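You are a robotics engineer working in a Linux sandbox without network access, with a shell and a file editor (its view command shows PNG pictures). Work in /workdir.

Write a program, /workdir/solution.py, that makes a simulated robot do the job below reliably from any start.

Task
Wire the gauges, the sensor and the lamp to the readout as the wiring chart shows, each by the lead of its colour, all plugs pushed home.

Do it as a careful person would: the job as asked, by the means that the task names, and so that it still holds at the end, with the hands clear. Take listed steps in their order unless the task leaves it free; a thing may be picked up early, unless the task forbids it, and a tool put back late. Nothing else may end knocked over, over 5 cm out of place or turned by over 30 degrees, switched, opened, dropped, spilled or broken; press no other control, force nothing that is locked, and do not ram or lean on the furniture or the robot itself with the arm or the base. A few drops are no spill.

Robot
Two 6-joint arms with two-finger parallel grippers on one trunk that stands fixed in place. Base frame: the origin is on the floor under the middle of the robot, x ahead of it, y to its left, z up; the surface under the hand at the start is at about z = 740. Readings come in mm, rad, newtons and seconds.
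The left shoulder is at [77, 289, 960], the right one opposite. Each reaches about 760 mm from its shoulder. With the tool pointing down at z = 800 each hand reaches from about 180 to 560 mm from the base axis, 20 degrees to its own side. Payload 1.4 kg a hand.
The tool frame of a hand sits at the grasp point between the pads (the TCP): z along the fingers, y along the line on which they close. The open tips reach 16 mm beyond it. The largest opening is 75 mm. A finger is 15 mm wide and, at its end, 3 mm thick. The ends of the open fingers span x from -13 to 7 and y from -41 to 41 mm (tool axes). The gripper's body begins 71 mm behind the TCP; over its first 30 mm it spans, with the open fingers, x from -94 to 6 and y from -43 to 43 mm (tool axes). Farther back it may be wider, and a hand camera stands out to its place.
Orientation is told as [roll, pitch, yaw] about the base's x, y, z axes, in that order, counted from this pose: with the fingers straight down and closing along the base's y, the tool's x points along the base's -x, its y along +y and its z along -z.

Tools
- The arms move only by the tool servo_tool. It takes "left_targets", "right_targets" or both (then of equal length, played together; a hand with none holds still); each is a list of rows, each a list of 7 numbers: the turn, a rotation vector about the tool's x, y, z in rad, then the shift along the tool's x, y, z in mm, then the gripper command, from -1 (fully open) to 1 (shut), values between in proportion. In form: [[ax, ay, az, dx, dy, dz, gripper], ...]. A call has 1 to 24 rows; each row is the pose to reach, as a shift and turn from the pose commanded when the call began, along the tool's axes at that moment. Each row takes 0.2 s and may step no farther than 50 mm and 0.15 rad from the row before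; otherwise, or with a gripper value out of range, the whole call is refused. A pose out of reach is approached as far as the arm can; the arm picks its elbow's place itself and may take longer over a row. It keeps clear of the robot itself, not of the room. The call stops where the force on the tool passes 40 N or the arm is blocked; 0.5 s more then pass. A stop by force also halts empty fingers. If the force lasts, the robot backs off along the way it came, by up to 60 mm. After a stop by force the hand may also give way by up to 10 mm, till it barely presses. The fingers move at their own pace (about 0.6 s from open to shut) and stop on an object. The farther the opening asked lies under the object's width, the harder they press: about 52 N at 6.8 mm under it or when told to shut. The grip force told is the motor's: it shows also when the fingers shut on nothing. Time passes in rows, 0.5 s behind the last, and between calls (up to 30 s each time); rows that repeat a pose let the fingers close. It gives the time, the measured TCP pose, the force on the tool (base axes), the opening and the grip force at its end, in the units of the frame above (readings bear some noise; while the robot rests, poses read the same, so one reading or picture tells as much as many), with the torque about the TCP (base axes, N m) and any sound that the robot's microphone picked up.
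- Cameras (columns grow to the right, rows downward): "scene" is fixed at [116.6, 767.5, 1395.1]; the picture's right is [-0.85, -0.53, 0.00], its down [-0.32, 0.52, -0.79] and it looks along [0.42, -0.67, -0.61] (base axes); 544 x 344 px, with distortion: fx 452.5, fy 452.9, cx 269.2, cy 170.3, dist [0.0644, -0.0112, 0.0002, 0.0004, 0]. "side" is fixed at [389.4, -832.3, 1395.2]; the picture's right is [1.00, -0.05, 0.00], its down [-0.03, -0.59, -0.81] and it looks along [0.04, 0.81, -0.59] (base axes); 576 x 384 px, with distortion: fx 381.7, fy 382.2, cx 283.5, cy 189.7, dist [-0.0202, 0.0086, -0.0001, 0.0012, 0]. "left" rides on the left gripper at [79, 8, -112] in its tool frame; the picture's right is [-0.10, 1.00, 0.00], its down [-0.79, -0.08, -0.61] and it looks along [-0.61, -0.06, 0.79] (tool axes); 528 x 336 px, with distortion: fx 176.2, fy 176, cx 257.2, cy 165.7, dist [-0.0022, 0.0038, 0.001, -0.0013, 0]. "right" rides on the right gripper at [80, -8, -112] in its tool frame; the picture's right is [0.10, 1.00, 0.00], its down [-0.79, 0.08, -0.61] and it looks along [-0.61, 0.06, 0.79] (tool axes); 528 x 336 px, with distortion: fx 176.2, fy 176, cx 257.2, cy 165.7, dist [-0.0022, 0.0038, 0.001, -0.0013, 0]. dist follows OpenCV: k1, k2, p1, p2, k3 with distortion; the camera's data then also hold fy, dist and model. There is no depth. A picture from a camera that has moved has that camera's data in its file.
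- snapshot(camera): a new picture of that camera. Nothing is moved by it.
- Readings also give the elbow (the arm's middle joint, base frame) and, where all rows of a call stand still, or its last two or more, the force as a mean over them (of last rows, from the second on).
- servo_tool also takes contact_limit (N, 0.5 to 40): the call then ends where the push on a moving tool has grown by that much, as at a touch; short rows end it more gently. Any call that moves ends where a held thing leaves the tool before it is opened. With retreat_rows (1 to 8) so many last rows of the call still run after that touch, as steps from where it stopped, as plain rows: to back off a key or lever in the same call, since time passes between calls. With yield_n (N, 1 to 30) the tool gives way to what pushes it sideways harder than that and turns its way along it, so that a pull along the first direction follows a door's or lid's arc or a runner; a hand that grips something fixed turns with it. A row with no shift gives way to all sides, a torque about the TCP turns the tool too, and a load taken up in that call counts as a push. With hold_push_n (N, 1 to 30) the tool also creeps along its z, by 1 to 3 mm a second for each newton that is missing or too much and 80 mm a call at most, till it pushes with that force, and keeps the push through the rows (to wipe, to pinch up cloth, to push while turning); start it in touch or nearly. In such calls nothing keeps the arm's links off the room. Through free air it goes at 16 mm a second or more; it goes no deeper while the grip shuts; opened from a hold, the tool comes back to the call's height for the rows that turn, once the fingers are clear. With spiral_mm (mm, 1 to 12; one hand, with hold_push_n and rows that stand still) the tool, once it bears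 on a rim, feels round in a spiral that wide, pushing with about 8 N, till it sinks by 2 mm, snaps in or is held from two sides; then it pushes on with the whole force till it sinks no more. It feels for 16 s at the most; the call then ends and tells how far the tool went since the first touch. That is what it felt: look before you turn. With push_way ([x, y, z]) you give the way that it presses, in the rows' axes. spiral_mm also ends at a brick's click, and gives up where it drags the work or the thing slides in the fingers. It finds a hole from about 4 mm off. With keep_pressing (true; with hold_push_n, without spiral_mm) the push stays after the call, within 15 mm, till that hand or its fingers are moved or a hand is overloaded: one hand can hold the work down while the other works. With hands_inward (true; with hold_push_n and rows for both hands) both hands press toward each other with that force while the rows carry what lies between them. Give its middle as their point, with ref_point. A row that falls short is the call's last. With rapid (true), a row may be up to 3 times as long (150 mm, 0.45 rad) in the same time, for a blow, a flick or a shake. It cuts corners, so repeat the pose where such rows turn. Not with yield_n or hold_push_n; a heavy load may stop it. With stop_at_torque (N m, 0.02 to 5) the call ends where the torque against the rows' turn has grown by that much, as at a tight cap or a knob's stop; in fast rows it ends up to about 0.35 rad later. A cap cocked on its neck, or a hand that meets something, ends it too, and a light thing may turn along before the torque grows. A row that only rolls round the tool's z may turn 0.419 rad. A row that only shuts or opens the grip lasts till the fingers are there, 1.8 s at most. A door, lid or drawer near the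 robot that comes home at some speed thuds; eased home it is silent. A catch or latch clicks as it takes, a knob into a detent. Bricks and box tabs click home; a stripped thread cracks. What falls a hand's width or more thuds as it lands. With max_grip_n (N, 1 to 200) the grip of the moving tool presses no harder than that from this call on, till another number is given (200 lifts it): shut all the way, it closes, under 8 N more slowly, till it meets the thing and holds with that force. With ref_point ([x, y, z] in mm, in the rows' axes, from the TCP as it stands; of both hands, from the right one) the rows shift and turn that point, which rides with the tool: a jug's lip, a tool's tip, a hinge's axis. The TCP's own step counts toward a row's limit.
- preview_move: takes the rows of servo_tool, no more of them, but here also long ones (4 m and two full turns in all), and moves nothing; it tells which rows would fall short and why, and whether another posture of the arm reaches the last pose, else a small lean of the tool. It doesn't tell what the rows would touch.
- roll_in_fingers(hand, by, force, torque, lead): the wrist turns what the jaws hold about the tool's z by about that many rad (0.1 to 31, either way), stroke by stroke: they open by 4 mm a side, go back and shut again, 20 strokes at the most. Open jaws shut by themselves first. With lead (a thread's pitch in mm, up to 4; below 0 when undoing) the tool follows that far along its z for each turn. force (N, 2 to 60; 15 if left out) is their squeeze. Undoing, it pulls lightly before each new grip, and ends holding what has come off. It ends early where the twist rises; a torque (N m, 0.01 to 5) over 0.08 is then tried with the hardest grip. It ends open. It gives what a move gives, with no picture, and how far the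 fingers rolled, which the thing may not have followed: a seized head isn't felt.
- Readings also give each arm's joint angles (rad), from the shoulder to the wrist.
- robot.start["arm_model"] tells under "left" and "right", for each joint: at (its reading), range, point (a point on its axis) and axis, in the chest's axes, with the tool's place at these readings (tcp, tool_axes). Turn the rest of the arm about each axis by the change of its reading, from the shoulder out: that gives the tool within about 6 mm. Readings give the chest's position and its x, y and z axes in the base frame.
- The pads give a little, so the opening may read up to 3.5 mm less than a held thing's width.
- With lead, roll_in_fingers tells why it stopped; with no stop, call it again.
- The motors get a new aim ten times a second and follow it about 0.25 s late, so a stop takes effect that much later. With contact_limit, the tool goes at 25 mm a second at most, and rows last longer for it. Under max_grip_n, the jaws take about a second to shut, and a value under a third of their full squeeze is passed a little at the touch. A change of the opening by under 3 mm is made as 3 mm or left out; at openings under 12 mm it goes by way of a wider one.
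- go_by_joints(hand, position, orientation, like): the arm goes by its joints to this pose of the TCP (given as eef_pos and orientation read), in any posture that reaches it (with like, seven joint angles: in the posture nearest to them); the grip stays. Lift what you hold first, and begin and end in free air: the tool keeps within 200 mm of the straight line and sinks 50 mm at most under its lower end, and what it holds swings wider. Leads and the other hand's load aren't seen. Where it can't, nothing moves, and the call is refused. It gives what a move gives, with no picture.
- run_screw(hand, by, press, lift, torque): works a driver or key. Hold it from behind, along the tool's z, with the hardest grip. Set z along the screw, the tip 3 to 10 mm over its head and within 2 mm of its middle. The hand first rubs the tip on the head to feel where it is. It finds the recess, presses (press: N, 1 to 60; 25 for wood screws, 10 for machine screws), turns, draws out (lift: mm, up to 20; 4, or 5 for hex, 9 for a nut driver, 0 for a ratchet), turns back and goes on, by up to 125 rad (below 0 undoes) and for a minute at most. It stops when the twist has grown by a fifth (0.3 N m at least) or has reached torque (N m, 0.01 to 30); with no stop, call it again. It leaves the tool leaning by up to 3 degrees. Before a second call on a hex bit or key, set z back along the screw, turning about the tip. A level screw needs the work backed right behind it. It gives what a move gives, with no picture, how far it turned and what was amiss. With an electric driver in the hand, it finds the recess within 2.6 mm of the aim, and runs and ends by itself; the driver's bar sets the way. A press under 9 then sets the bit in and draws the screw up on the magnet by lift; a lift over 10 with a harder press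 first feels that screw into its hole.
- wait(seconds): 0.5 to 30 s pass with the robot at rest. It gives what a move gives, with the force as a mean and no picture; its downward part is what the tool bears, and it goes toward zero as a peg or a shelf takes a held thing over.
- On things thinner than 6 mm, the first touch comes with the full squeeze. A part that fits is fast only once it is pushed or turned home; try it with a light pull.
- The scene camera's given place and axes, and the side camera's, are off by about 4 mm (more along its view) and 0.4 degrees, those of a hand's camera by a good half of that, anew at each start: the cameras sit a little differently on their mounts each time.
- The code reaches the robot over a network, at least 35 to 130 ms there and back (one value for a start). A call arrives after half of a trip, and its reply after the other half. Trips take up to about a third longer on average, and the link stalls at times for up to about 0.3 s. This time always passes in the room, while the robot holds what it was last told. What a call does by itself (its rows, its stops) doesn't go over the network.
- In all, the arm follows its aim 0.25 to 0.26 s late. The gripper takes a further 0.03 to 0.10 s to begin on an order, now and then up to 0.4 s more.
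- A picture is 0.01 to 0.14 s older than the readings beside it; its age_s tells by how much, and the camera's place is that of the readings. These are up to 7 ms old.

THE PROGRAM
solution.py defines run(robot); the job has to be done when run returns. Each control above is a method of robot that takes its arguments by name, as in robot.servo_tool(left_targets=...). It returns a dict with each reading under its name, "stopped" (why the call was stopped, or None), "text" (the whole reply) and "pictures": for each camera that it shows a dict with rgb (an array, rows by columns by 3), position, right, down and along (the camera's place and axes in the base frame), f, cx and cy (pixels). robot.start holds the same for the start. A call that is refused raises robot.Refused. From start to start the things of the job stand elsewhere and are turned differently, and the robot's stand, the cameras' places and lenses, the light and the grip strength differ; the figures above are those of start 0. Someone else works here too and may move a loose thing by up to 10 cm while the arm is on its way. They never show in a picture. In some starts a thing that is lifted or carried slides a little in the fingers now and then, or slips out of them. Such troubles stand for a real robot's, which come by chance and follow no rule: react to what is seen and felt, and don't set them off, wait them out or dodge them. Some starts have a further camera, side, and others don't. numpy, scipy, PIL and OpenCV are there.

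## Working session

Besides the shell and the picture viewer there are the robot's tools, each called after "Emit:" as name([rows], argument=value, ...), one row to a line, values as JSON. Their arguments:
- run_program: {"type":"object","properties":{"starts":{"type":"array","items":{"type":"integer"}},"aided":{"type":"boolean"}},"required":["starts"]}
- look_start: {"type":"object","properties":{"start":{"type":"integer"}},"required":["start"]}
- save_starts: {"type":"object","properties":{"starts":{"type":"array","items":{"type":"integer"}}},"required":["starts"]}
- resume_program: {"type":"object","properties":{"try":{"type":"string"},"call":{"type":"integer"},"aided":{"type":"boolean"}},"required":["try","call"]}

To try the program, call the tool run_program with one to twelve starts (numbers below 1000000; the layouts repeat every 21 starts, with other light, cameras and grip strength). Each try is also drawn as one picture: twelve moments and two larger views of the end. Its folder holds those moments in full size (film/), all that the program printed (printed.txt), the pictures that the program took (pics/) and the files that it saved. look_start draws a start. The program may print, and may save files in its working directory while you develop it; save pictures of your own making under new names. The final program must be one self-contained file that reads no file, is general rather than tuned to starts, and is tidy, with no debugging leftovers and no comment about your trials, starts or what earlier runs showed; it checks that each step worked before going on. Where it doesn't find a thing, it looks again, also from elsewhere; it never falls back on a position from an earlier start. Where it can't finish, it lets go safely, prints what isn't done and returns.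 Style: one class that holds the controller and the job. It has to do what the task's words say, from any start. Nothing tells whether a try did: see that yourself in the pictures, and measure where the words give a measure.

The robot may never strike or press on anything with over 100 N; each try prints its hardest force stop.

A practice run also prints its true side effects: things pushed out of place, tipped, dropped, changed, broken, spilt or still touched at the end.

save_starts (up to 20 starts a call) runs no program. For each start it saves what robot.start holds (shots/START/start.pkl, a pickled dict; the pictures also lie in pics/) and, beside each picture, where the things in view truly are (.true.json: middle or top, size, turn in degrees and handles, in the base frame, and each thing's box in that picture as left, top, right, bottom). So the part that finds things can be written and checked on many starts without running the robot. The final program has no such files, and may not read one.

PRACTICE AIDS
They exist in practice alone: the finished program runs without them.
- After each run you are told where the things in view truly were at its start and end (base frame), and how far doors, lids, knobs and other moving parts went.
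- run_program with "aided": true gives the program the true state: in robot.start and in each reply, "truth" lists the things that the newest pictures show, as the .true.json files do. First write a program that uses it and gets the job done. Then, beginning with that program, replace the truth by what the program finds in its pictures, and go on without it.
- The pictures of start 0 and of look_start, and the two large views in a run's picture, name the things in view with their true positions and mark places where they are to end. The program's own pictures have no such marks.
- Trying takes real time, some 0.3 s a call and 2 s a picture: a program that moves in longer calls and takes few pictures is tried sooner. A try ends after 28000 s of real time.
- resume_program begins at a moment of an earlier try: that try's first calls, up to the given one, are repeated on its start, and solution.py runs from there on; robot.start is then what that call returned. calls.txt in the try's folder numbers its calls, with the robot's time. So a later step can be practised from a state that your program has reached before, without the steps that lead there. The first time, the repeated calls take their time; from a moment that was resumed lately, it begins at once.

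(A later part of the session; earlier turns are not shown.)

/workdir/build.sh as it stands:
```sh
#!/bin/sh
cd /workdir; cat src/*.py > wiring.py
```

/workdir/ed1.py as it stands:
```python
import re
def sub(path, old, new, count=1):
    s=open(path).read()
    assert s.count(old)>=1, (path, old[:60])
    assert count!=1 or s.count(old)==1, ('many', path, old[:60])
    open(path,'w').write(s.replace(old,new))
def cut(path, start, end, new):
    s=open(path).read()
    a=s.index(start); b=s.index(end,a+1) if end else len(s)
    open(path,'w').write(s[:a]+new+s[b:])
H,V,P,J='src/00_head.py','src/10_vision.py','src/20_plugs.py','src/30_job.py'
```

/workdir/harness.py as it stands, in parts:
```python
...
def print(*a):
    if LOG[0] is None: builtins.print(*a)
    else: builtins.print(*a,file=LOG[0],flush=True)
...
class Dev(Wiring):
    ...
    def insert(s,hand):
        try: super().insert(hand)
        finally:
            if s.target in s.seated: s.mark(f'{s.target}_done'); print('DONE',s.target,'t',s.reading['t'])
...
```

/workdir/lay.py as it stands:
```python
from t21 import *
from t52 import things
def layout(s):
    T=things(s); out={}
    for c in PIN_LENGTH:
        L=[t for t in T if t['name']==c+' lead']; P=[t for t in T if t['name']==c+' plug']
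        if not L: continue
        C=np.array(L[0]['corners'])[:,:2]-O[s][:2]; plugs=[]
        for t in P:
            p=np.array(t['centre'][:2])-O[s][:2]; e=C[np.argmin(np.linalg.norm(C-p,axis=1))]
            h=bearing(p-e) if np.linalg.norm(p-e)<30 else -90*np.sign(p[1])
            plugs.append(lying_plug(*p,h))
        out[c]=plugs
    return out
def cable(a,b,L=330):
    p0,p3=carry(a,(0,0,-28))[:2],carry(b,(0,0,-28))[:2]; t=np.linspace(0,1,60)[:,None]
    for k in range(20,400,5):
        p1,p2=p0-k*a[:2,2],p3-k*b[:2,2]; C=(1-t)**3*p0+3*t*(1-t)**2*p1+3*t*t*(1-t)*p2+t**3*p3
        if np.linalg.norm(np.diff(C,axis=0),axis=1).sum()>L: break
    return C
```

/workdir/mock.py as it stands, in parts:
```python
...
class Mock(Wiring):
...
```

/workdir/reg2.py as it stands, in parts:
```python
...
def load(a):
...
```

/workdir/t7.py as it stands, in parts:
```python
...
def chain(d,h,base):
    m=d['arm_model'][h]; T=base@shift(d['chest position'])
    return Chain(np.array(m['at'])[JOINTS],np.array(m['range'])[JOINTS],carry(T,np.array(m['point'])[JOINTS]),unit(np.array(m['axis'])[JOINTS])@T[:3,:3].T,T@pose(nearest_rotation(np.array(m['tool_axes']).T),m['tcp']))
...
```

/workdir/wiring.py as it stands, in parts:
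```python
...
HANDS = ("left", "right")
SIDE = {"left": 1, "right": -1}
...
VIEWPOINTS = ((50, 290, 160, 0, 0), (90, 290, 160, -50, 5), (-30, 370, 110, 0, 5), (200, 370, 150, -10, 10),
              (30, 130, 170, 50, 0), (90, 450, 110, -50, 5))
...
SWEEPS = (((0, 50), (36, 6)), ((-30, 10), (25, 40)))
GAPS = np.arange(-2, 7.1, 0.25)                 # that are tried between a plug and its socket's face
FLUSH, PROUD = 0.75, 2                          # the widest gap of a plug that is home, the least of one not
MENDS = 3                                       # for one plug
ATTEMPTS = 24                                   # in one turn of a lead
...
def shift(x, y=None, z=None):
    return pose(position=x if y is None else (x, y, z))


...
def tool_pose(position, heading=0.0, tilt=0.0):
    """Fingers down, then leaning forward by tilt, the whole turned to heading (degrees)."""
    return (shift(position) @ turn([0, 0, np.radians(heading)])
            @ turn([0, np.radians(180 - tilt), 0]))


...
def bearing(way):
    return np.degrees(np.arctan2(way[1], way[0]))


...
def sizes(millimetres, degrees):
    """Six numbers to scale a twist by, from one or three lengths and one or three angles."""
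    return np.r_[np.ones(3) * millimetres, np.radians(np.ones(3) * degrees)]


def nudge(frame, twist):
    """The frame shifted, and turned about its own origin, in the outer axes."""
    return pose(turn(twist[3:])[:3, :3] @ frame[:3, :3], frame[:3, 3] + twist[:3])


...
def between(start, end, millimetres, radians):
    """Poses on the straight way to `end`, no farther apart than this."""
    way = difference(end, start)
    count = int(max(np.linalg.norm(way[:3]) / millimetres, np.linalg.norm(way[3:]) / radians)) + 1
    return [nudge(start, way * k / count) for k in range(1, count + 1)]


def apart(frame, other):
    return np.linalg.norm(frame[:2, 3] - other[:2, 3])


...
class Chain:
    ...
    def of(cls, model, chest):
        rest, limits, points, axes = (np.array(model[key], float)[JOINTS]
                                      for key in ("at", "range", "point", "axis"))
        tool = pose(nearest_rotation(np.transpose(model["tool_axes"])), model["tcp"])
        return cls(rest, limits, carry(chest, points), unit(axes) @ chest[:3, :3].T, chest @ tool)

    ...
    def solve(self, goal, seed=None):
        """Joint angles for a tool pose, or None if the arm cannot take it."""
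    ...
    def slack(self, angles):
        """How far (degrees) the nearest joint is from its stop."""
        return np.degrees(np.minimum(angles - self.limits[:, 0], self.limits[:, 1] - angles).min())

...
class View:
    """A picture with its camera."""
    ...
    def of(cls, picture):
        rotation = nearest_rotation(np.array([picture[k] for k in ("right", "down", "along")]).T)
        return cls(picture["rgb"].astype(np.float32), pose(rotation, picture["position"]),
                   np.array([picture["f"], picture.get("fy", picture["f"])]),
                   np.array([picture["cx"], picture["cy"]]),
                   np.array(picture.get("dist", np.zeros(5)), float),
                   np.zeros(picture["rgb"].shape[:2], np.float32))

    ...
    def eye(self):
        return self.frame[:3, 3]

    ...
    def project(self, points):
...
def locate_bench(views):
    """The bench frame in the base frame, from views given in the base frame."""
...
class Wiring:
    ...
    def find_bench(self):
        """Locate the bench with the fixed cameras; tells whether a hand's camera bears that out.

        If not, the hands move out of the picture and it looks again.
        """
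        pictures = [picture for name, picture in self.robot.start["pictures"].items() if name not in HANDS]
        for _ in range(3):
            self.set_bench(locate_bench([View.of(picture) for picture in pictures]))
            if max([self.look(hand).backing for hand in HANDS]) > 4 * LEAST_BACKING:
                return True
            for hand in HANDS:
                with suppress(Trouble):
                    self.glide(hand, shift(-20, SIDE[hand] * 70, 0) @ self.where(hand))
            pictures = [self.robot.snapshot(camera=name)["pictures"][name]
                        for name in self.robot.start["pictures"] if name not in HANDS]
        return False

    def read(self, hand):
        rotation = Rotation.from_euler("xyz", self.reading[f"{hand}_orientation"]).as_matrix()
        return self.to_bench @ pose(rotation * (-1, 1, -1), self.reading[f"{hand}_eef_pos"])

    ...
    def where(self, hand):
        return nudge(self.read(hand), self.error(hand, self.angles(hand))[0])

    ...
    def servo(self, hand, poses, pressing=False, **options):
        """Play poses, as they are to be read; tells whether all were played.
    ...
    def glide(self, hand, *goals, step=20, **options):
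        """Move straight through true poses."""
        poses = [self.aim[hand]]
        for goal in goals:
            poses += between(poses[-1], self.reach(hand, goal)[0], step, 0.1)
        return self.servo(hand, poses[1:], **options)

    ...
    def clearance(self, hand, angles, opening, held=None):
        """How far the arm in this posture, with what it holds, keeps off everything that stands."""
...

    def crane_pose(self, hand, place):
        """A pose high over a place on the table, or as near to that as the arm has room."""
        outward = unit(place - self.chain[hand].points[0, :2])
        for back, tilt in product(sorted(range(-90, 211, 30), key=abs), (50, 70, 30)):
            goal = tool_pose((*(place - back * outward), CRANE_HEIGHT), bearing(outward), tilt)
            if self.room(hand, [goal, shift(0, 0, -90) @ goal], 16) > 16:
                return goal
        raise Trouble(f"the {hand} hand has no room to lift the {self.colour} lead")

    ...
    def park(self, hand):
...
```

View /workdir/runs/053_start190/film.png

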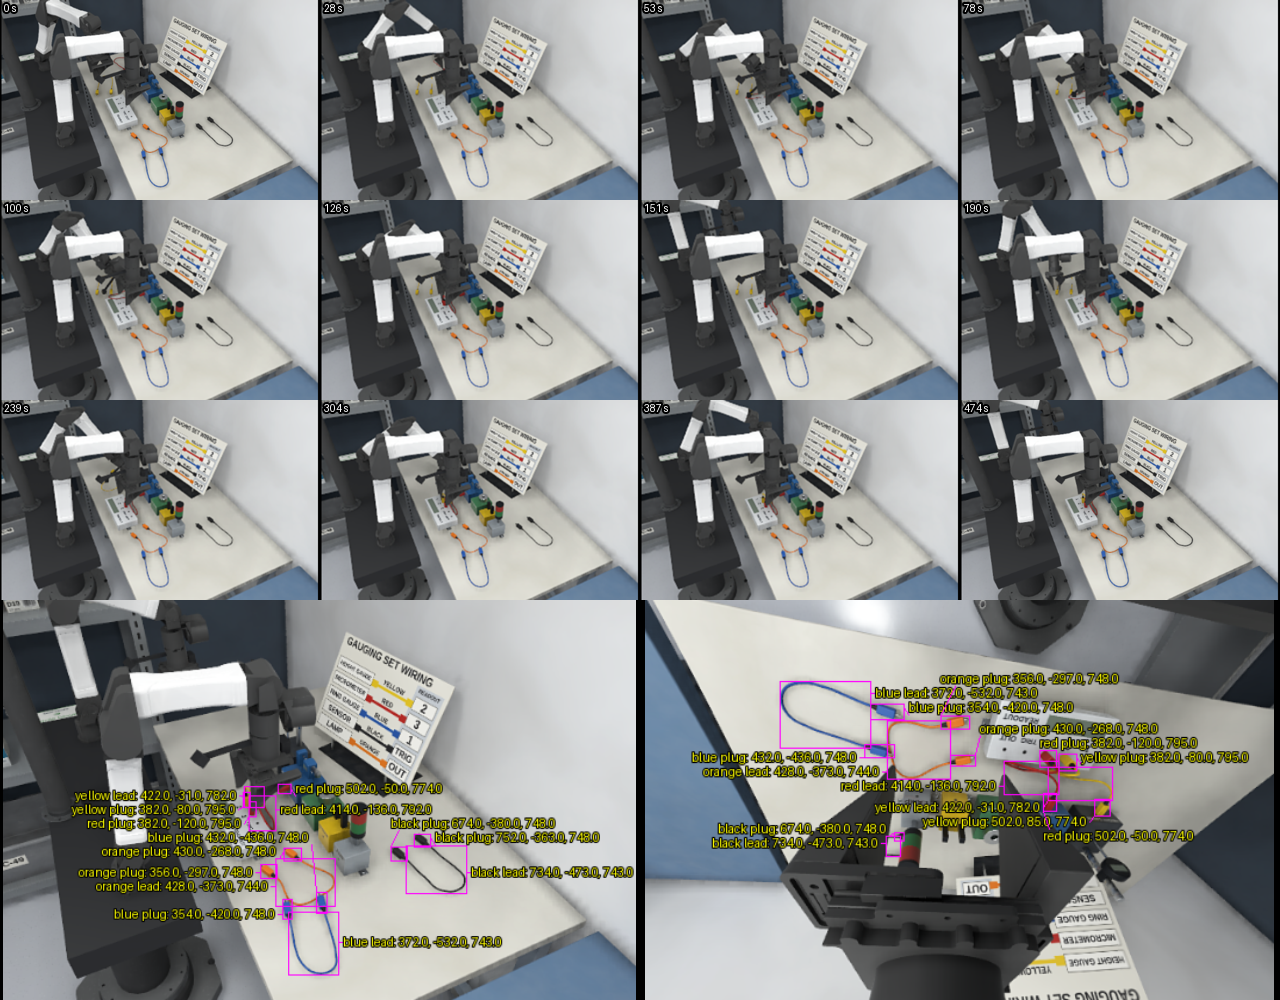

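Emit:
save_starts(starts=[190,193])

```text
shots/190: start.pkl, pics/000_scene.true.json, pics/000_right.true.json, pics/000_left.true.json, pics/000_side.true.json
shots/193: start.pkl, pics/000_scene.true.json, pics/000_right.true.json, pics/000_left.true.json, pics/000_side.true.json
```

```bash
cd /workdir; head -30 runs/053_start190/calls.txt | cut -c1-200; head -20 runs/053_start193/calls.txt | cut -c1-200; python3 - <<'E'
import pickle,glob,numpy as np
O=pickle.load(open('O.pkl','rb'))
for f in sorted(glob.glob('shots/*/start.pkl'),key=lambda f:int(f.split('/')[1])%21):
    n=int(f.split('/')[1]); s=pickle.load(open(f,'rb'))
    print(n,n%21,np.round(O[n%21][:2]),np.round(s['left_eef_pos']),np.round(s['right_eef_pos']))
E
```

```text
1 2.0 s wait
2 2.1 s snapshot
3 3.9 s wait
4 4.0 s snapshot
5 8.9 s servo_tool
6 11.8 s servo_tool
7 12.8 s wait
8 12.9 s snapshot
9 16.8 s servo_tool
10 17.9 s wait
11 17.9 s snapshot
12 22.1 s servo_tool
13 23.2 s wait
14 23.2 s snapshot
15 25.5 s servo_tool
16 26.5 s wait
17 26.6 s snapshot
18 28.1 s servo_tool
19 29.1 s wait
20 29.1 s snapshot
21 31.2 s servo_tool
22 32.3 s wait
23 32.3 s snapshot
24 34.2 s servo_tool
25 35.2 s servo_tool
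26 40.1 s servo_tool
27 41.1 s wait
28 42.5 s servo_tool
29 46.9 s servo_tool
30 48.0 s wait
1 2.1 s wait
2 2.2 s snapshot
3 4.0 s wait
4 4.1 s snapshot
5 8.2 s servo_tool
6 11.4 s servo_tool
7 12.5 s wait
8 12.6 s snapshot
9 16.7 s servo_tool
10 17.8 s wait
11 17.9 s snapshot
12 21.3 s servo_tool
13 22.4 s wait
14 22.5 s snapshot
15 24.8 s servo_tool
16 25.9 s wait
17 26.0 s snapshot
18 27.6 s servo_tool
19 28.8 s wait
20 28.9 s snapshot
6006 0 [352.  30.] [ 272.  445. 1023.] [ 247. -477. 1007.]
3003 0 [352.  30.] [306. 132. 970.] [ 334. -210.  994.]
21 0 [352.  30.] [314. 116. 970.] [ 248. -478. 1001.]
18018 0 [352.  30.] [322.  89. 970.] [ 344. -194.  970.]
12012 0 [352.  30.] [306. 133. 970.] [ 248. -477.  970.]
9009 0 [352.  30.] [307. 131. 970.] [ 309. -128.  970.]
0 0 [352.  30.] [320.  97. 970.] [ 248. -477.  969.]
15015 0 [352.  30.] [315. 112. 970.] [ 248. -478.  998.]
190 1 [ 352. -120.] [271. -13. 970.] [ 315. -326. 1028.]
22 1 [ 352. -120.] [308. 375. 970.] [ 342. -378.  970.]
1 1 [ 352. -120.] [309. 375. 970.] [ 324. -294.  970.]
23 2 [ 352. -120.] [308. 375. 969.] [ 289. -268. 1008.]
2 2 [ 352. -120.] [272.  -8. 970.] [ 256. -300. 1026.]
3 3 [402. -70.] [296. 404. 968.] [ 296. -262.  970.]
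24 3 [402. -70.] [296. 404. 968.] [ 212. -512. 1028.]
25 4 [352. -70.] [272.  34. 970.] [ 206. -516.  996.]
193 4 [352. -70.] [270.  43. 970.] [ 206. -516. 1034.]
4 4 [352. -70.] [269.  48. 970.] [ 322. -229.  970.]
5 5 [402. -70.] [295. 403. 968.] [ 213. -511.  970.]
26 5 [402. -70.] [297. 405. 969.] [ 212. -510.  970.]
27 6 [402. -20.] [285. 426. 968.] [ 233. -497.  970.]
6 6 [402. -20.] [285. 426. 968.] [ 286. -173. 1027.]
17017 7 [352. -20.] [271.  36. 970.] [ 228. -498.  969.]
20020 7 [352. -20.] [272.  33. 970.] [ 228. -500.  990.]
11011 7 [352. -20.] [321.  90. 970.] [ 307. -248.  970.]
8008 7 [352. -20.] [267.  54. 995.] [ 228. -500.  970.]
14014 7 [352. -20.] [267.  55. 971.] [ 228. -500.  970.]
5005 7 [352. -20.] [ 263.   72. 1001.] [ 306. -250.  970.]
7 7 [352. -20.] [266.  62. 970.] [ 227. -495. 1018.]
2002 7 [352. -20.] [ 266.   60. 1006.] [ 228. -500.  998.]
28 7 [352. -20.] [271.  41. 992.] [ 228. -499.  970.]
8 8 [352. -20.] [270.  49. 970.] [ 316. -237.  999.]
29 8 [352. -20.] [269.  49. 970.] [ 227. -498.  970.]
9 9 [302.  30.] [322.  92. 970.] [ 302. -144.  970.]
30 9 [302.  30.] [322.  90. 970.] [ 298. -150.  970.]
31 10 [352. -70.] [272.  36. 970.] [ 281. -277. 1027.]
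10 10 [352. -70.] [272.  26. 970.] [ 206. -514.  970.]
11 11 [302. -20.] [269.  54. 970.] [ 365. -236.  970.]
32 11 [302. -20.] [323.  89. 970.] [ 321. -229.  970.]
33 12 [352.  80.] [313. 116. 970.] [ 267. -457.  969.]
117 12 [352.  80.] [256. 469. 997.] [ 264. -455.  968.]
12 12 [352.  80.] [ 306.  132. 1008.] [ 267. -457.  969.]
13 13 [402. -70.] [297. 405. 968.] [ 324. -226. 1013.]
118 13 [402. -70.] [271.  42. 970.] [ 212. -510.  970.]
34 13 [402. -70.] [297. 405. 968.] [ 288. -271.  970.]
19019 14 [352.  30.] [315. 112. 970.] [ 309. -126.  970.]
4004 14 [352.  30.] [308. 128. 970.] [ 248. -478. 1017.]
35 14 [352.  30.] [320.  98. 970.] [ 248. -477.  969.]
7007 14 [352.  30.] [ 254.  100. 1011.] [ 333. -213.  970.]
14 14 [352.  30.] [312. 120. 970.] [ 248. -477.  969.]
10010 14 [352.  30.] [265.  69. 994.] [ 332. -214.  996.]
1001 14 [352.  30.] [ 262.   76. 1022.] [ 334. -211.  970.]
13013 14 [352.  30.] [315. 111. 970.] [ 332. -214.  970.]
16016 14 [352.  30.] [321.  93. 970.] [ 365. -232.  970.]
36 15 [402. -20.] [267.  57. 970.] [ 326. -222.  970.]
15 15 [402. -20.] [ 285.  426. 1001.] [ 232. -496.  970.]
37 16 [402. -20.] [284. 425. 968.] [ 231. -494. 1026.]
16 16 [402. -20.] [271.  38. 970.] [ 231. -497.  970.]
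17 17 [352.  80.] [307. 133. 992.] [ 304. -138. 1016.]
38 17 [352.  80.] [ 295.  162. 1022.] [ 265. -454. 1001.]
39 18 [352.  80.] [313. 113. 970.] [ 266. -455.  970.]
18 18 [352.  80.] [297. 152. 970.] [ 265. -453. 1019.]
19 19 [ 302. -120.] [272. -29. 970.] [ 276. -336. 1016.]
20 20 [352.  30.] [264.  70. 993.] [ 284. -175. 1029.]
```

```bash
cd /workdir; cat > t100.py <<'E'
import sys; sys.argv=sys.argv[:1]
from mock import *
from builtins import print
class L(dict):
    def __missing__(s,k): return s[k%21]
import mock; mock.O=L(O if isinstance(O,dict) else enumerate(O)); lay0=mock.layout; mock.layout=lambda n: lay0(n%21)
for n in (190,193,24,20,31):
    m=Mock(n,0); h='right'; ch=m.chain[h]
    print(n,np.round(m.q[h],2).tolist(),'slack',np.degrees(np.minimum(m.q[h]-ch.limits[:,0],ch.limits[:,1]-m.q[h])))
    here=m.where(h); print('  solve',[ch.solve(shift(0,0,dz)@here) is not None for dz in (-30,-10,-3,0,3,10,30)],[ch.solve(shift(0,0,dz)@here,m.q[h]) is not None for dz in (-30,-10,-3,0,3,10,30)])
print(ch.limits.round(2).tolist())
E
python3 t100.py
```

```text
190 [-0.09, 0.12, 1.5, 1.52, 1.57, -0.09] slack [143.   94.9  84.1   1.2  87.8 112.8]
  solve [True, True, True, True, True, False, False] [True, True, True, True, True, False, False]
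193 [-0.84, 0.07, 1.54, 1.52, 1.58, -0.84] slack [99.6 92.1 86.1  0.7 87.6 69.7]
  solve [True, True, True, True, False, False, False] [True, True, True, True, False, False, False]
24 [-0.82, 0.07, 1.56, 1.5, 1.58, -0.82] slack [101.   92.2  85.8   1.8  87.6  71.1]
  solve [True, True, True, True, True, False, False] [True, True, True, True, True, False, False]
20 [0.43, 0.1, 1.52, 1.52, 1.57, 0.43] slack [148.2  93.9  85.1   1.2  87.7  93.4]
  solve [True, True, True, True, True, False, False] [True, True, True, True, True, False, False]
31 [0.08, -0.01, 1.65, 1.5, 1.57, 0.08] slack [152.8  87.4  80.5   1.9  87.8 113.4]
  solve [True, True, True, True, True, False, False] [True, True, True, True, True, False, False]
[[-2.58, 3.02], [-1.54, 2.06], [0.03, 3.05], [-1.54, 1.54], [0.03, 3.11], [-2.06, 2.06]]
```

```bash
cd /workdir; cat > e49.py <<'E'
from ed1 import *
sub(J,'''            with suppress(Trouble):
                self.glide(hand, shift(0, 0, 30) @ self.where(hand))

''','''            with suppress(Trouble):
                self.ease(hand)

''')
sub(J,'''    def crane_pose(self''','''    def ease(self, hand):
        """Take one short step, away from the joints' stops and from what stands near."""
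        chain, options = self.chain[hand], []
        for step in np.vstack([np.eye(6), -np.eye(6)]) * sizes(30, 12):
            goal = nudge(self.read(hand), step)
            angles = chain.solve(goal, self.angles(hand))
            if angles is not None:
                options.append((min(chain.slack(angles), self.clearance(hand, angles, self.opening[hand])), goal))
        if options:
            self.servo(hand, between(self.aim[hand], max(options, key=lambda option: option[0])[1], 20, 0.1))

    def crane_pose(self''')
sub(J,'''                options.append((min(chain.slack(angles), self.clearance(hand, angles, self.opening[hand])), goal))
''','''                room = min(chain.slack(angles), self.clearance(hand, angles, self.opening[hand]))
                options.append((room, goal))
''')
E
python3 e49.py; sh build.sh; awk 'length>110{print FILENAME": "FNR}' wiring.py; cat > t101.py <<'E'
import sys; sys.argv=sys.argv[:1]
from mock import *
from builtins import print
from multiprocessing import Pool
class L(dict):
    def __missing__(s,k): return s[k%21]
import mock; mock.O=L(O if isinstance(O,dict) else enumerate(O)); lay0=mock.layout; mock.layout=lambda n: lay0(n%21)
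class M(Mock):
    def ease(s,h): s.log.append('ease'); super().ease(h)
def one(n):
    out=[]
    for seed in range(1,7):
        m=M(n,seed)
        for h in HANDS:
            m.z[h]*=1.3; m.log=[]; m.park(h); d=apart(m.where(h),tool_pose((-60,SIDE[h]*420,200)))
            if m.log or d>30: out.append(f'{seed}{h[0]}:'+','.join(dict.fromkeys(m.log))+str(m.log.count('ease'))+('STUCK' if d>30 else ''))
    return n,out
N=[int(f.split('/')[1]) for f in glob.glob('shots/*/start.pkl')]
with Pool(2) as p:
    for r in p.map(one,N):
        if r[1]: print(r[0],*r[1])
E
time python3 t101.py
```

```text
6006 4l:ease1
190 3r:ease1
2 3r:ease1
24 3r:ease1 5r:ease1
193 3r:ease1 5r:ease1
31 3r:ease1
20 3r:ease1
real	0m19.314s
user	0m36.645s
sys	0m0.745s
```

Emit:
save_starts(starts=[500,501,502,503,504,505,506,507,508,509,510,511,512,513,514,515,516,517,518,519])

```text
shots/500: start.pkl, pics/000_scene.true.json, pics/000_right.true.json, pics/000_left.true.json, pics/000_side.true.json
shots/501: start.pkl, pics/000_scene.true.json, pics/000_right.true.json, pics/000_left.true.json, pics/000_side.true.json
shots/502: start.pkl, pics/000_scene.true.json, pics/000_right.true.json, pics/000_left.true.json, pics/000_side.true.json
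shots/503: start.pkl, pics/000_scene.true.json, pics/000_right.true.json, pics/000_left.true.json, pics/000_side.true.json
shots/504: start.pkl, pics/000_scene.true.json, pics/000_right.true.json, pics/000_left.true.json, pics/000_side.true.json
shots/505: start.pkl, pics/000_scene.true.json, pics/000_right.true.json, pics/000_left.true.json, pics/000_side.true.json
shots/506: start.pkl, pics/000_scene.true.json, pics/000_right.true.json, pics/000_left.true.json, pics/000_side.true.json
shots/507: start.pkl, pics/000_scene.true.json, pics/000_right.true.json, pics/000_left.true.json, pics/000_side.true.json
shots/508: start.pkl, pics/000_scene.true.json, pics/000_right.true.json, pics/000_left.true.json, pics/000_side.true.json
shots/509: start.pkl, pics/000_scene.true.json, pics/000_right.true.json, pics/000_left.true.json, pics/000_side.true.json
shots/510: start.pkl, pics/000_scene.true.json, pics/000_right.true.json, pics/000_left.true.json, pics/000_side.true.json
shots/511: start.pkl, pics/000_scene.true.json, pics/000_right.true.json, pics/000_left.true.json, pics/000_side.true.json
shots/512: start.pkl, pics/000_scene.true.json, pics/000_right.true.json, pics/000_left.true.json, pics/000_side.true.json
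shots/513: start.pkl, pics/000_scene.true.json, pics/000_right.true.json, pics/000_left.true.json, pics/000_side.true.json
shots/514: start.pkl, pics/000_scene.true.json, pics/000_right.true.json, pics/000_left.true.json, pics/000_side.true.json
shots/515: start.pkl, pics/000_scene.true.json, pics/000_right.true.json, pics/000_left.true.json, pics/000_side.true.json
shots/516: start.pkl, pics/000_scene.true.json, pics/000_right.true.json, pics/000_left.true.json, pics/000_side.true.json
shots/517: start.pkl, pics/000_scene.true.json, pics/000_right.true.json, pics/000_left.true.json, pics/000_side.true.json
shots/518: start.pkl, pics/000_scene.true.json, pics/000_right.true.json, pics/000_left.true.json, pics/000_side.true.json
shots/519: start.pkl, pics/000_scene.true.json, pics/000_right.true.json, pics/000_left.true.json, pics/000_side.true.json
```

```bash
cd /workdir; sed -i 's/^N=.*/N=list(range(500,520))/' t101.py; python3 t101.py; cat > t102.py <<'E'
from harness import *
from builtins import print
from multiprocessing import Pool
O=pickle.load(open('O.pkl','rb'))
def one(n):
    s=pickle.load(open(f'shots/{n}/start.pkl','rb')); P=[p for k,p in s['pictures'].items() if k not in HANDS]
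    b=locate_bench([View.of(p) for p in P])
    return n,len(P),(b[:2,3]-O[n%21][:2]).round(),round(bearing(b[:2,0]),1),np.round(s['left_eef_pos'])[2],np.round(s['right_eef_pos'])[2]
with Pool(2) as p:
    for r in p.map(one,range(500,520)): print(*r)
E
python3 t102.py
cat > solution.py <<'E'
import sys; sys.path.insert(0,'/workdir')
from harness import *
import builtins
class D(Dev):
    def ease(s,h): builtins.print('ease',h); super().ease(h)
def run(robot):
    j=D(robot); builtins.print(j.find_bench())
    for h in HANDS: j.park(h); builtins.print(h,j.where(h)[:3,3].round())
E
```

```text
500 2 [-1. -5.] 0.0 1014.0 970.0
501 2 [ 4. -1.] 0.0 970.0 970.0
502 2 [-2. -3.] 0.0 992.0 970.0
503 2 [0. 0.] 0.0 970.0 994.0
504 2 [7. 5.] 0.0 970.0 970.0
505 2 [-3. 11.] 0.0 970.0 1013.0
506 2 [-1. -3.] 0.0 969.0 970.0
507 2 [-6.  6.] 0.0 969.0 970.0
508 2 [ 5. -2.] 0.0 970.0 970.0
509 2 [-1. -8.] 0.0 968.0 970.0
510 2 [ 0. -9.] 0.0 968.0 970.0
511 2 [-3.  2.] 0.0 1001.0 969.0
512 2 [-3.  0.] 0.0 971.0 970.0
513 2 [3. 5.] 0.0 970.0 970.0
514 2 [3. 0.] 0.0 970.0 999.0
515 2 [3. 0.] 0.0 991.0 995.0
516 2 [2. 5.] 0.0 970.0 992.0
517 2 [ 3. -9.] 0.0 970.0 970.0
518 2 [-1.  3.] 0.0 970.0 969.0
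519 2 [-5.  7.] 0.0 970.0 970.0
```

Emit:
run_program(starts=[190,193], aided=true)

```text
start 190: the program ran to its end; ended at 12 s after 7 calls; force stops 0; side effects: none; picture: runs/056_start190/film.png
truly, at the start (base frame, mm): yellow lead middle [360.0, 188.0, 743.0]; yellow plug middle [359.0, 74.0, 748.0], turned 66.0 degrees; yellow plug middle [284.0, 103.0, 748.0], turned 84.0 degrees; red lead middle [526.0, 358.0, 743.0]; red plug middle [589.0, 263.0, 748.0], turned 98.0 degrees; red plug middle [511.0, 245.0, 748.0], turned 118.0 degrees; blue lead middle [372.0, -532.0, 743.0]; blue plug middle [432.0, -436.0, 748.0], turned 85.0 degrees; blue plug middle [354.0, -420.0, 748.0], turned 83.0 degrees; black lead middle [734.0, -473.0, 743.0]; black plug middle [752.0, -363.0, 748.0], turned 100.0 degrees; black plug middle [674.0, -380.0, 748.0], turned 94.0 degrees; orange lead middle [428.0, -373.0, 744.0]; orange plug middle [430.0, -268.0, 748.0], turned 153.0 degrees; orange plug middle [356.0, -297.0, 748.0], turned 66.0 degrees
truly, at the end (base frame, mm): yellow lead middle [360.0, 188.0, 743.0]; yellow plug middle [359.0, 74.0, 748.0], turned 66.0 degrees; yellow plug middle [284.0, 103.0, 748.0], turned 84.0 degrees; red lead middle [526.0, 358.0, 743.0]; red plug middle [589.0, 263.0, 748.0], turned 98.0 degrees; red plug middle [511.0, 245.0, 748.0], turned 118.0 degrees; blue lead middle [372.0, -532.0, 743.0]; blue plug middle [432.0, -436.0, 748.0], turned 85.0 degrees; blue plug middle [354.0, -420.0, 748.0], turned 83.0 degrees; black lead middle [734.0, -473.0, 743.0]; black plug middle [752.0, -363.0, 748.0], turned 100.0 degrees; black plug middle [674.0, -380.0, 748.0], turned 94.0 degrees; orange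 lead middle [428.0, -373.0, 744.0]; orange plug middle [430.0, -268.0, 748.0], turned 153.0 degrees; orange plug middle [356.0, -297.0, 748.0], turned 66.0 degrees
True
left [-61. 421. 202.]
ease right
right [ -59. -421.  200.]

start 193: the program ran to its end; ended at 11 s after 7 calls; force stops 0; side effects: none; picture: runs/056_start193/film.png
truly, at the start (base frame, mm): yellow lead middle [326.0, 310.0, 743.0]; yellow plug middle [393.0, 218.0, 748.0], turned 102.0 degrees; yellow plug middle [316.0, 197.0, 748.0], turned 120.0 degrees; red lead middle [540.0, 377.0, 743.0]; red plug middle [616.0, 293.0, 748.0], turned 107.0 degrees; red plug middle [541.0, 264.0, 748.0], turned 126.0 degrees; blue lead middle [445.0, -472.0, 746.0]; blue plug middle [508.0, -379.0, 748.0], turned 88.0 degrees; blue plug middle [430.0, -360.0, 748.0], turned 40.0 degrees; black lead middle [510.0, -560.0, 743.0]; black plug middle [561.0, -461.0, 748.0], turned 84.0 degrees; black plug middle [482.0, -453.0, 748.0], turned 77.0 degrees; orange lead middle [418.0, -318.0, 743.0]; orange plug middle [486.0, -221.0, 748.0], turned 48.0 degrees; orange plug middle [408.0, -240.0, 748.0], turned 180.0 degrees
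truly, at the end (base frame, mm): yellow lead middle [326.0, 310.0, 743.0]; yellow plug middle [393.0, 218.0, 748.0], turned 102.0 degrees; yellow plug middle [316.0, 197.0, 748.0], turned 120.0 degrees; red lead middle [540.0, 377.0, 743.0]; red plug middle [616.0, 293.0, 748.0], turned 107.0 degrees; red plug middle [541.0, 264.0, 748.0], turned 126.0 degrees; blue lead middle [445.0, -472.0, 746.0]; blue plug middle [508.0, -379.0, 748.0], turned 88.0 degrees; blue plug middle [430.0, -360.0, 748.0], turned 40.0 degrees; black lead middle [510.0, -560.0, 743.0]; black plug middle [561.0, -461.0, 748.0], turned 84.0 degrees; black plug middle [482.0, -453.0, 748.0], turned 77.0 degrees; orange lead middle [418.0, -318.0, 743.0]; orange plug middle [486.0, -221.0, 748.0], turned 48.0 degrees; orange plug middle [408.0, -240.0, 748.0], turned 180.0 degrees
True
left [-63. 421. 198.]
ease right
right [ -61. -420.  199.]
```

```bash
cd /workdir; sed -n 110,285p src/10_vision.py; grep -n "CHECKPOINTS =" -B3 -A3 wiring.py; python3 - <<'E'
import ast,re
src=open('/workdir/wiring.py').read(); t=ast.parse(src)
names=[n.name for n in ast.walk(t) if isinstance(n,(ast.FunctionDef,ast.ClassDef))]+[x.id for n in t.body if isinstance(n,ast.Assign) for tg in n.targets for x in ast.walk(tg) if isinstance(x,ast.Name)]
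print('unused:',[n for n in names if len(re.findall(r'\b'+n+r'\b',src))<2])
E
python3 - <<'E'
import pickle,numpy as np,cv2,sys
sys.path.insert(0,'/workdir')
from wiring import *
O=pickle.load(open('/workdir/O.pkl','rb')); T=[]
for n in range(500,520):
    s=pickle.load(open(f'/workdir/shots/{n}/start.pkl','rb')); p=s['pictures']['side']; v=View.of(p)
    u=v.project(np.array([O[n%21][0]+400,O[n%21][1]+65,900.])).astype(int)
    im=np.pad(p['rgb'],((100,100),(100,100),(0,0)))[u[1]+30:u[1]+170,u[0]+40:u[0]+160]
    T.append(cv2.resize(im,None,fx=2,fy=2,interpolation=cv2.INTER_CUBIC))
cv2.imwrite('/workdir/v/a.png',np.vstack([np.hstack(T[k:k+7]) if k<14 else np.hstack(T[k:]+[T[0]]) for k in (0,7,14)])[...,::-1])
E
```

```text
    a, b, c = (change[np.arange(len(peak)), inner + k] for k in (-1, 0, 1))
    offset = steps[inner + 3] + 0.125 * (a - c) / np.minimum(a - 2 * b + c, -1e-6)
    found = pixels + normal * offset[:, None]
    clear = view.sees(found + 2 * normal) & view.sees(found - 2 * normal)
    return found, normal, np.where((peak == inner) & clear, b, 0)


def edge_evidence(view, points, ways, weights, frames, blur):
    """For each of the frames, how well the picture's edges back the edges carried by it."""
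    image = cv2.GaussianBlur(view.rgb, (0, 0), blur)
    across = blur * image_normals(view, points, ways)[2]
    pixels = view.project(points @ frames[:, :3, :3].swapaxes(1, 2) + frames[:, None, :3, 3])
    change = np.linalg.norm(sample(image, pixels + across) - sample(image, pixels - across), axis=2)
    return ((np.minimum(change, 35) - 12) * view.sees(pixels)) @ weights


def fit_step(view, frame, points, found, normals, weights, scale, prior):
    """One robust step that moves `frame` (in its own axes) so that its points meet the picture's.

    The prior is the frame that was expected and the inverse of its covariance.
    """
    pixels = view.project(carry(frame, points))
    error = ((found - pixels) * normals).sum(1)
    slope = np.stack([((view.project(carry(frame, points + step)) - pixels) * normals).sum(1) * 10
                      for step in 0.1 * np.eye(3)], 1)
    jacobian = np.c_[slope, np.cross(points, slope)]
    weights = weights / (1 + (error / scale) ** 2) ** 2
    expected, information = prior
    total = jacobian.T @ (jacobian * weights[:, None]) + information
    pull = jacobian.T @ (weights * error) + information @ twist_of(inverse(frame) @ expected)
    return frame @ screw(np.linalg.solve(total, pull)), error, total


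def spread(millimetres, degrees):
    """The covariance of a pose with these standard deviations."""
    return np.diag(sizes(millimetres, degrees) ** 2)


def bench_edges(view):
    """The edges of the housings and of the display that this view can see, and their weights.

    Edges that crowd together in the picture are easily mistaken and count for little.
    """
    low, high = box_limits(HOUSINGS.values())
    parts = [box_outline((a + b) / 2, (b - a) / 2, HOUSING_ROUNDING, view.eye, 4)
             for a, b in zip(low, high)]
    x0, x1, y0, y1 = DISPLAY
    top = HOUSINGS["readout"][4]
    long = [(x, y, top) for x in (x0, x1) for y in np.linspace(y0 + 3, y1 - 3, 28)]
    short = [(x, y, top) for y in (y0, y1) for x in np.linspace(x0 + 3, x1 - 3, 7)]
    parts.append((np.array(long + short), np.repeat(np.eye(3)[[1, 0]], [56, 14], 0), np.ones(70)))
    points, ways, outer = (np.concatenate(part) for part in zip(*parts))
    keep = ~hidden(points, view.eye, low + 1.5, high - 1.5) & view.sees(view.project(points))
    keep &= ((points - view.eye) @ view.frame[:3, 2] > 25)
    keep &= ~hidden(points, view.eye, *box_limits(FITTINGS, HOUSINGS["lamp"][4]))
    points, ways, outer = points[keep], ways[keep], outer[keep]
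    pixels, along, normal = image_normals(view, points, ways)
    offsets = pixels - pixels[:, None]
    along, across = (np.abs(np.einsum("ijk,ik->ij", offsets, way)) for way in (along, normal))
    in_line = ((along < 4) & (across < 0.7)).sum(1)
    beside = ((along < 4) & (across < 4)).sum(1) > in_line
    weights = np.where(outer, 1.0, 0.3) * np.where(points[:, 2] < 3, 0.7, 1)
    weights *= np.where(beside, 0.2, 1)
    keep = np.arange(len(points)) % np.maximum(in_line // 2, 1) == 0
    return points[keep], ways[keep], weights[keep]


def socket_frame(name):
    """At the socket's mouth, with z the way in."""
    return tool_pose(SOCKETS[name], 0, 90 if name in DEVICE_SOCKETS else 0)


def find_socket(view, name, reach):
    """The pixel of a socket's dark hole in its light ring, within `reach` pixels, or None."""
    frame = socket_frame(name)
    radius = 3.0 if name in WIDE_SOCKETS else 2.0
    around = np.linspace(0, 2 * np.pi, 12, endpoint=False)
    circle = np.c_[np.cos(around), np.sin(around), np.zeros(12)]
    hole, ring = (view.project(carry(frame, circle * r)) for r in (0.45 * radius, radius + 0.8))
    if (unit(frame[:3, 3] - view.eye) @ frame[:3, 2] < 0.3 or np.ptp(ring, axis=0).min() < 3.5
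            or not view.sees(ring).all()):
        return None
    steps = np.linspace(-reach, reach, 41)
    moves = np.stack(np.meshgrid(steps, steps), -1).reshape(-1, 1, 2)
    grey = np.log(view.rgb.mean(2) + 10)
    inside, outside = (sample(grey, p + moves, method=cv2.INTER_CUBIC) for p in (hole, ring))
    score = outside.mean(1) - inside.mean(1)
    best = score.argmax()
    even = (outside[best] - inside[best].mean()).min() > 0.3 * score[best]
    if score[best] < 0.12 or not even or np.abs(moves[best]).max() > 0.93 * reach:
        return None
    return view.project(frame[:3, 3]) + moves[best, 0]


def fit_bench(view, pivot, doubt, frame):
    """Fit the bench, first taken to have its pivot at `frame`, to the picture.

    Gives that frame, its covariance and the weight of the edges that back it.
    """
    prior = (shift(pivot), np.linalg.inv(doubt))
    points, ways, weights = bench_edges(view.moved(shift(pivot) @ inverse(frame)))
    if len(points) < 10:
        return frame, doubt, 0
    for reach in (4, 3, 3, 2.5, 2, 1.5, 1.5, 1.5):
        now = view.moved(shift(pivot) @ inverse(frame))
        found, normals, strength = find_edges(now, points, ways, reach)
        if reach in (4, 2):
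            zoom = {name: max(1, 0.8 * view.focal[0] / np.linalg.norm(spot - now.eye))
                    for name, spot in SOCKETS.items()}
            holes = {name: find_socket(now, name, reach * zoom[name]) for name in SOCKETS}
            holes = {name: pixel for name, pixel in holes.items() if pixel is not None}
        spots = np.reshape([SOCKETS[name] for name in holes], (-1, 3)).repeat(2, 0)
        pixels = np.reshape(list(holes.values()), (-1, 2)).repeat(2, 0)
        across = np.reshape([np.eye(2) / zoom[name] for name in holes], (-1, 2))
        trust = np.r_[weights * ramp(strength, 8, 30), np.full(len(spots), 6.0)]
        frame, error, total = fit_step(
            view, frame, np.vstack([points, spots]) - pivot, np.vstack([found, pixels]),
            np.vstack([normals, across]), 2 * trust, reach / 2, prior)
    return frame, np.linalg.inv(total), trust @ np.exp(-(error / 0.7) ** 2)


def register(view, pivot, doubt):
    """Correct a view's pose by the bench that it shows.

    The view may be off by a shift and a turn about the pivot, of the covariance `doubt`.
    Gives the correction, its covariance and the weight of the edges that back it.
    """
    points, ways, weights = bench_edges(view)
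    if len(points) < 10:
        return np.eye(4), doubt, 0
    root, dice = np.linalg.cholesky(doubt), np.random.default_rng(0)
    best, start = (-np.inf, None), np.zeros(6)
    for _ in range(REGISTER_TRIES):
        frame, covariance, backing = fit_bench(view, pivot, doubt, shift(pivot) @ screw(root @ start))
        strain = np.linalg.solve(root, twist_of(shift(-pivot) @ frame))
        if backing - 0.5 * strain @ strain > best[0]:
            best = (backing - 0.5 * strain @ strain, (shift(pivot) @ inverse(frame), covariance, backing))
        start = np.zeros(6)
        for width, blur in ((1.3, 3.0), (0.5, 2.0), (0.2, 1.2)):
            draws = start + width * dice.standard_normal((500, 6))
            twists = draws @ root.T
            frames = np.tile(shift(pivot), (len(draws), 1, 1))
            frames[:, :3, :3] = Rotation.from_rotvec(twists[:, 3:]).as_matrix()
            frames[:, :3, 3] += twists[:, :3]
            score = edge_evidence(view, points[::2], ways[::2], 2 * weights[::2],
                                  frames @ shift(-pivot), blur)
            start = draws[np.argmax(score - 4 * (draws ** 2).sum(1))]
    return best[1]


def locate_bench(views):
    """The bench frame in the base frame, from views given in the base frame."""
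    marks = {"blue": "micrometer", "green": "ring gauge", "yellow": "sensor"}
    grid = np.stack(np.meshgrid(np.arange(200, 520, 5.0), np.arange(-260, 260, 5.0),
                                [TABLE_HEIGHT], indexing="ij"), -1).reshape(-1, 3)
    score = np.zeros(len(grid))
    for view in views:
        for colour, name in marks.items():
            x0, x1, y0, y1, top = HOUSINGS[name]
            spots = [(x, y, z) for y in np.linspace(y0 + 6, y1 - 6, 4)
                     for x, z in ((x0, 8), (x0, 30), (x0 + 6, top), (x0 + 25, top), (x1 - 5, top))]
            image = cv2.GaussianBlur(likeness(view.rgb, colour), (0, 0), 1.5)
            score += sample(image, view.project(grid[:, None] + spots), outside=0.0).mean(1)
    rough = shift(grid[score.argmax()])
    steps = np.arange(-36, 37, 3.0)
    frames = np.array([shift(x, y, 0) @ turn([0, 0, np.radians(angle)])
                       for x in steps for y in steps for angle in range(-6, 7, 2)])
    score = np.zeros(len(frames))
    for view in views:
        view = view.moved(inverse(rough))
        points, ways, weights = bench_edges(view)
        if len(points):
            score += edge_evidence(view, points[::2], ways[::2], weights[::2], frames, 1.5)
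    return rough @ frames[score.argmax()]


74-# Where the left hand looks over the table from (the right one is its mirror): x, y, z, heading, tilt.
75-VIEWPOINTS = ((50, 290, 160, 0, 0), (90, 290, 160, -50, 5), (-30, 370, 110, 0, 5), (200, 370, 150, -10, 10),
76-              (30, 130, 170, 50, 0), (90, 450, 110, -50, 5))
77:CHECKPOINTS = (VIEWPOINTS[0], (30, 110, 210, 0, 15), (-40, 230, 130, 10, 30))      # for the plugs that are in
78-REGISTER_TRIES = 5
79-LEAST_BACKING = 15                              # for a view of the bench to count as a fix
80-MAP_STEP = 2.5
unused: []
```

View /workdir/v/a.png

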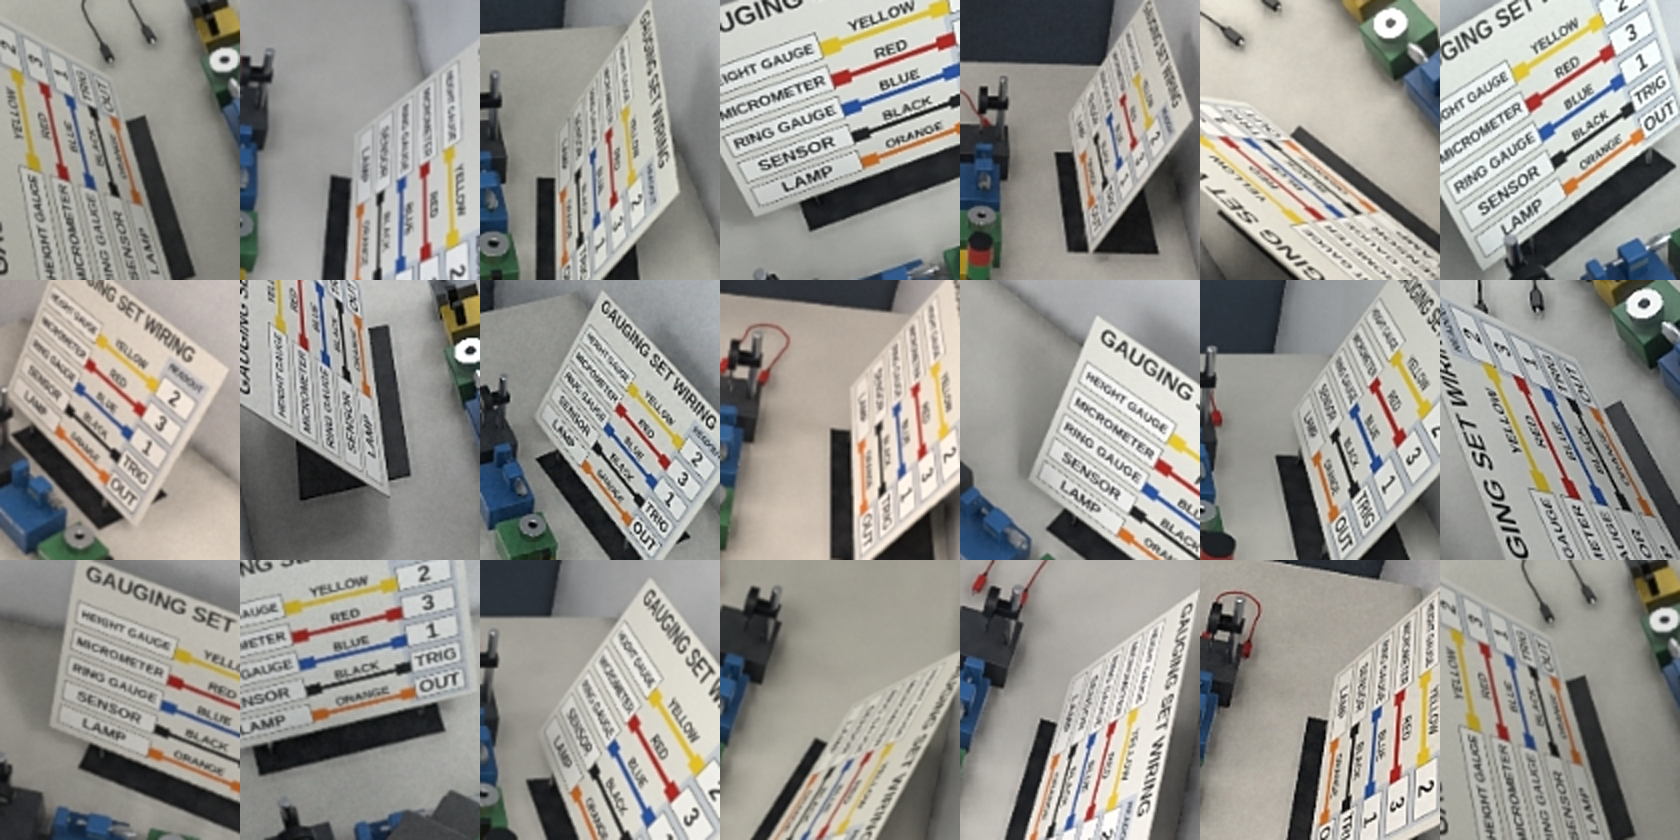

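```bash
cd /workdir; cat > e50.py <<'E'
from ed1 import *
sub(H,'''CHECKPOINTS = (VIEWPOINTS[0], (30, 110, 210, 0, 15), (-40, 230, 130, 10, 30))      # for the plugs that are in
''','''# Where it looks at the plugs that are in from.
CHECKPOINTS = (VIEWPOINTS[0], (30, 110, 210, 0, 15), (-40, 230, 130, 10, 30))
''')
sub(H,'''GAPS = np.arange(-2, 7.1, 0.25)                 # that are tried between a plug and its socket's face
FLUSH, PROUD = 0.75, 2                          # the widest gap of a plug that is home, the least of one not
''','''GAPS = np.arange(-2, 7.1, 0.25)                 # between a plug and its socket's face:
FLUSH, PROUD = 0.75, 2                          # up to the first it is home, from the second on it is not
''')
sub(H,'# Where it looks at the plugs that are in from.','# The same for a look at the plugs that are in.')
E
python3 e50.py; sh build.sh; awk 'length>110{print FILENAME": "FNR}' wiring.py; python3 mock.py "[9]" "[0]"; cp -r src src_057; cp wiring.py solution.py; python3 -c "import solution"
```

```text
9 0 7s 1475 pick35/0 [micr] pick46/-15 [3 60] check3 pick40/30 [heig] [2 80] check3 PINCH30/0,d36 rest(220,-370,h55) [sens] pick46/15 [TRIG -75] check3 [ring] [1 155] check3 [lamp] [OUT -80] check3 OK
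```

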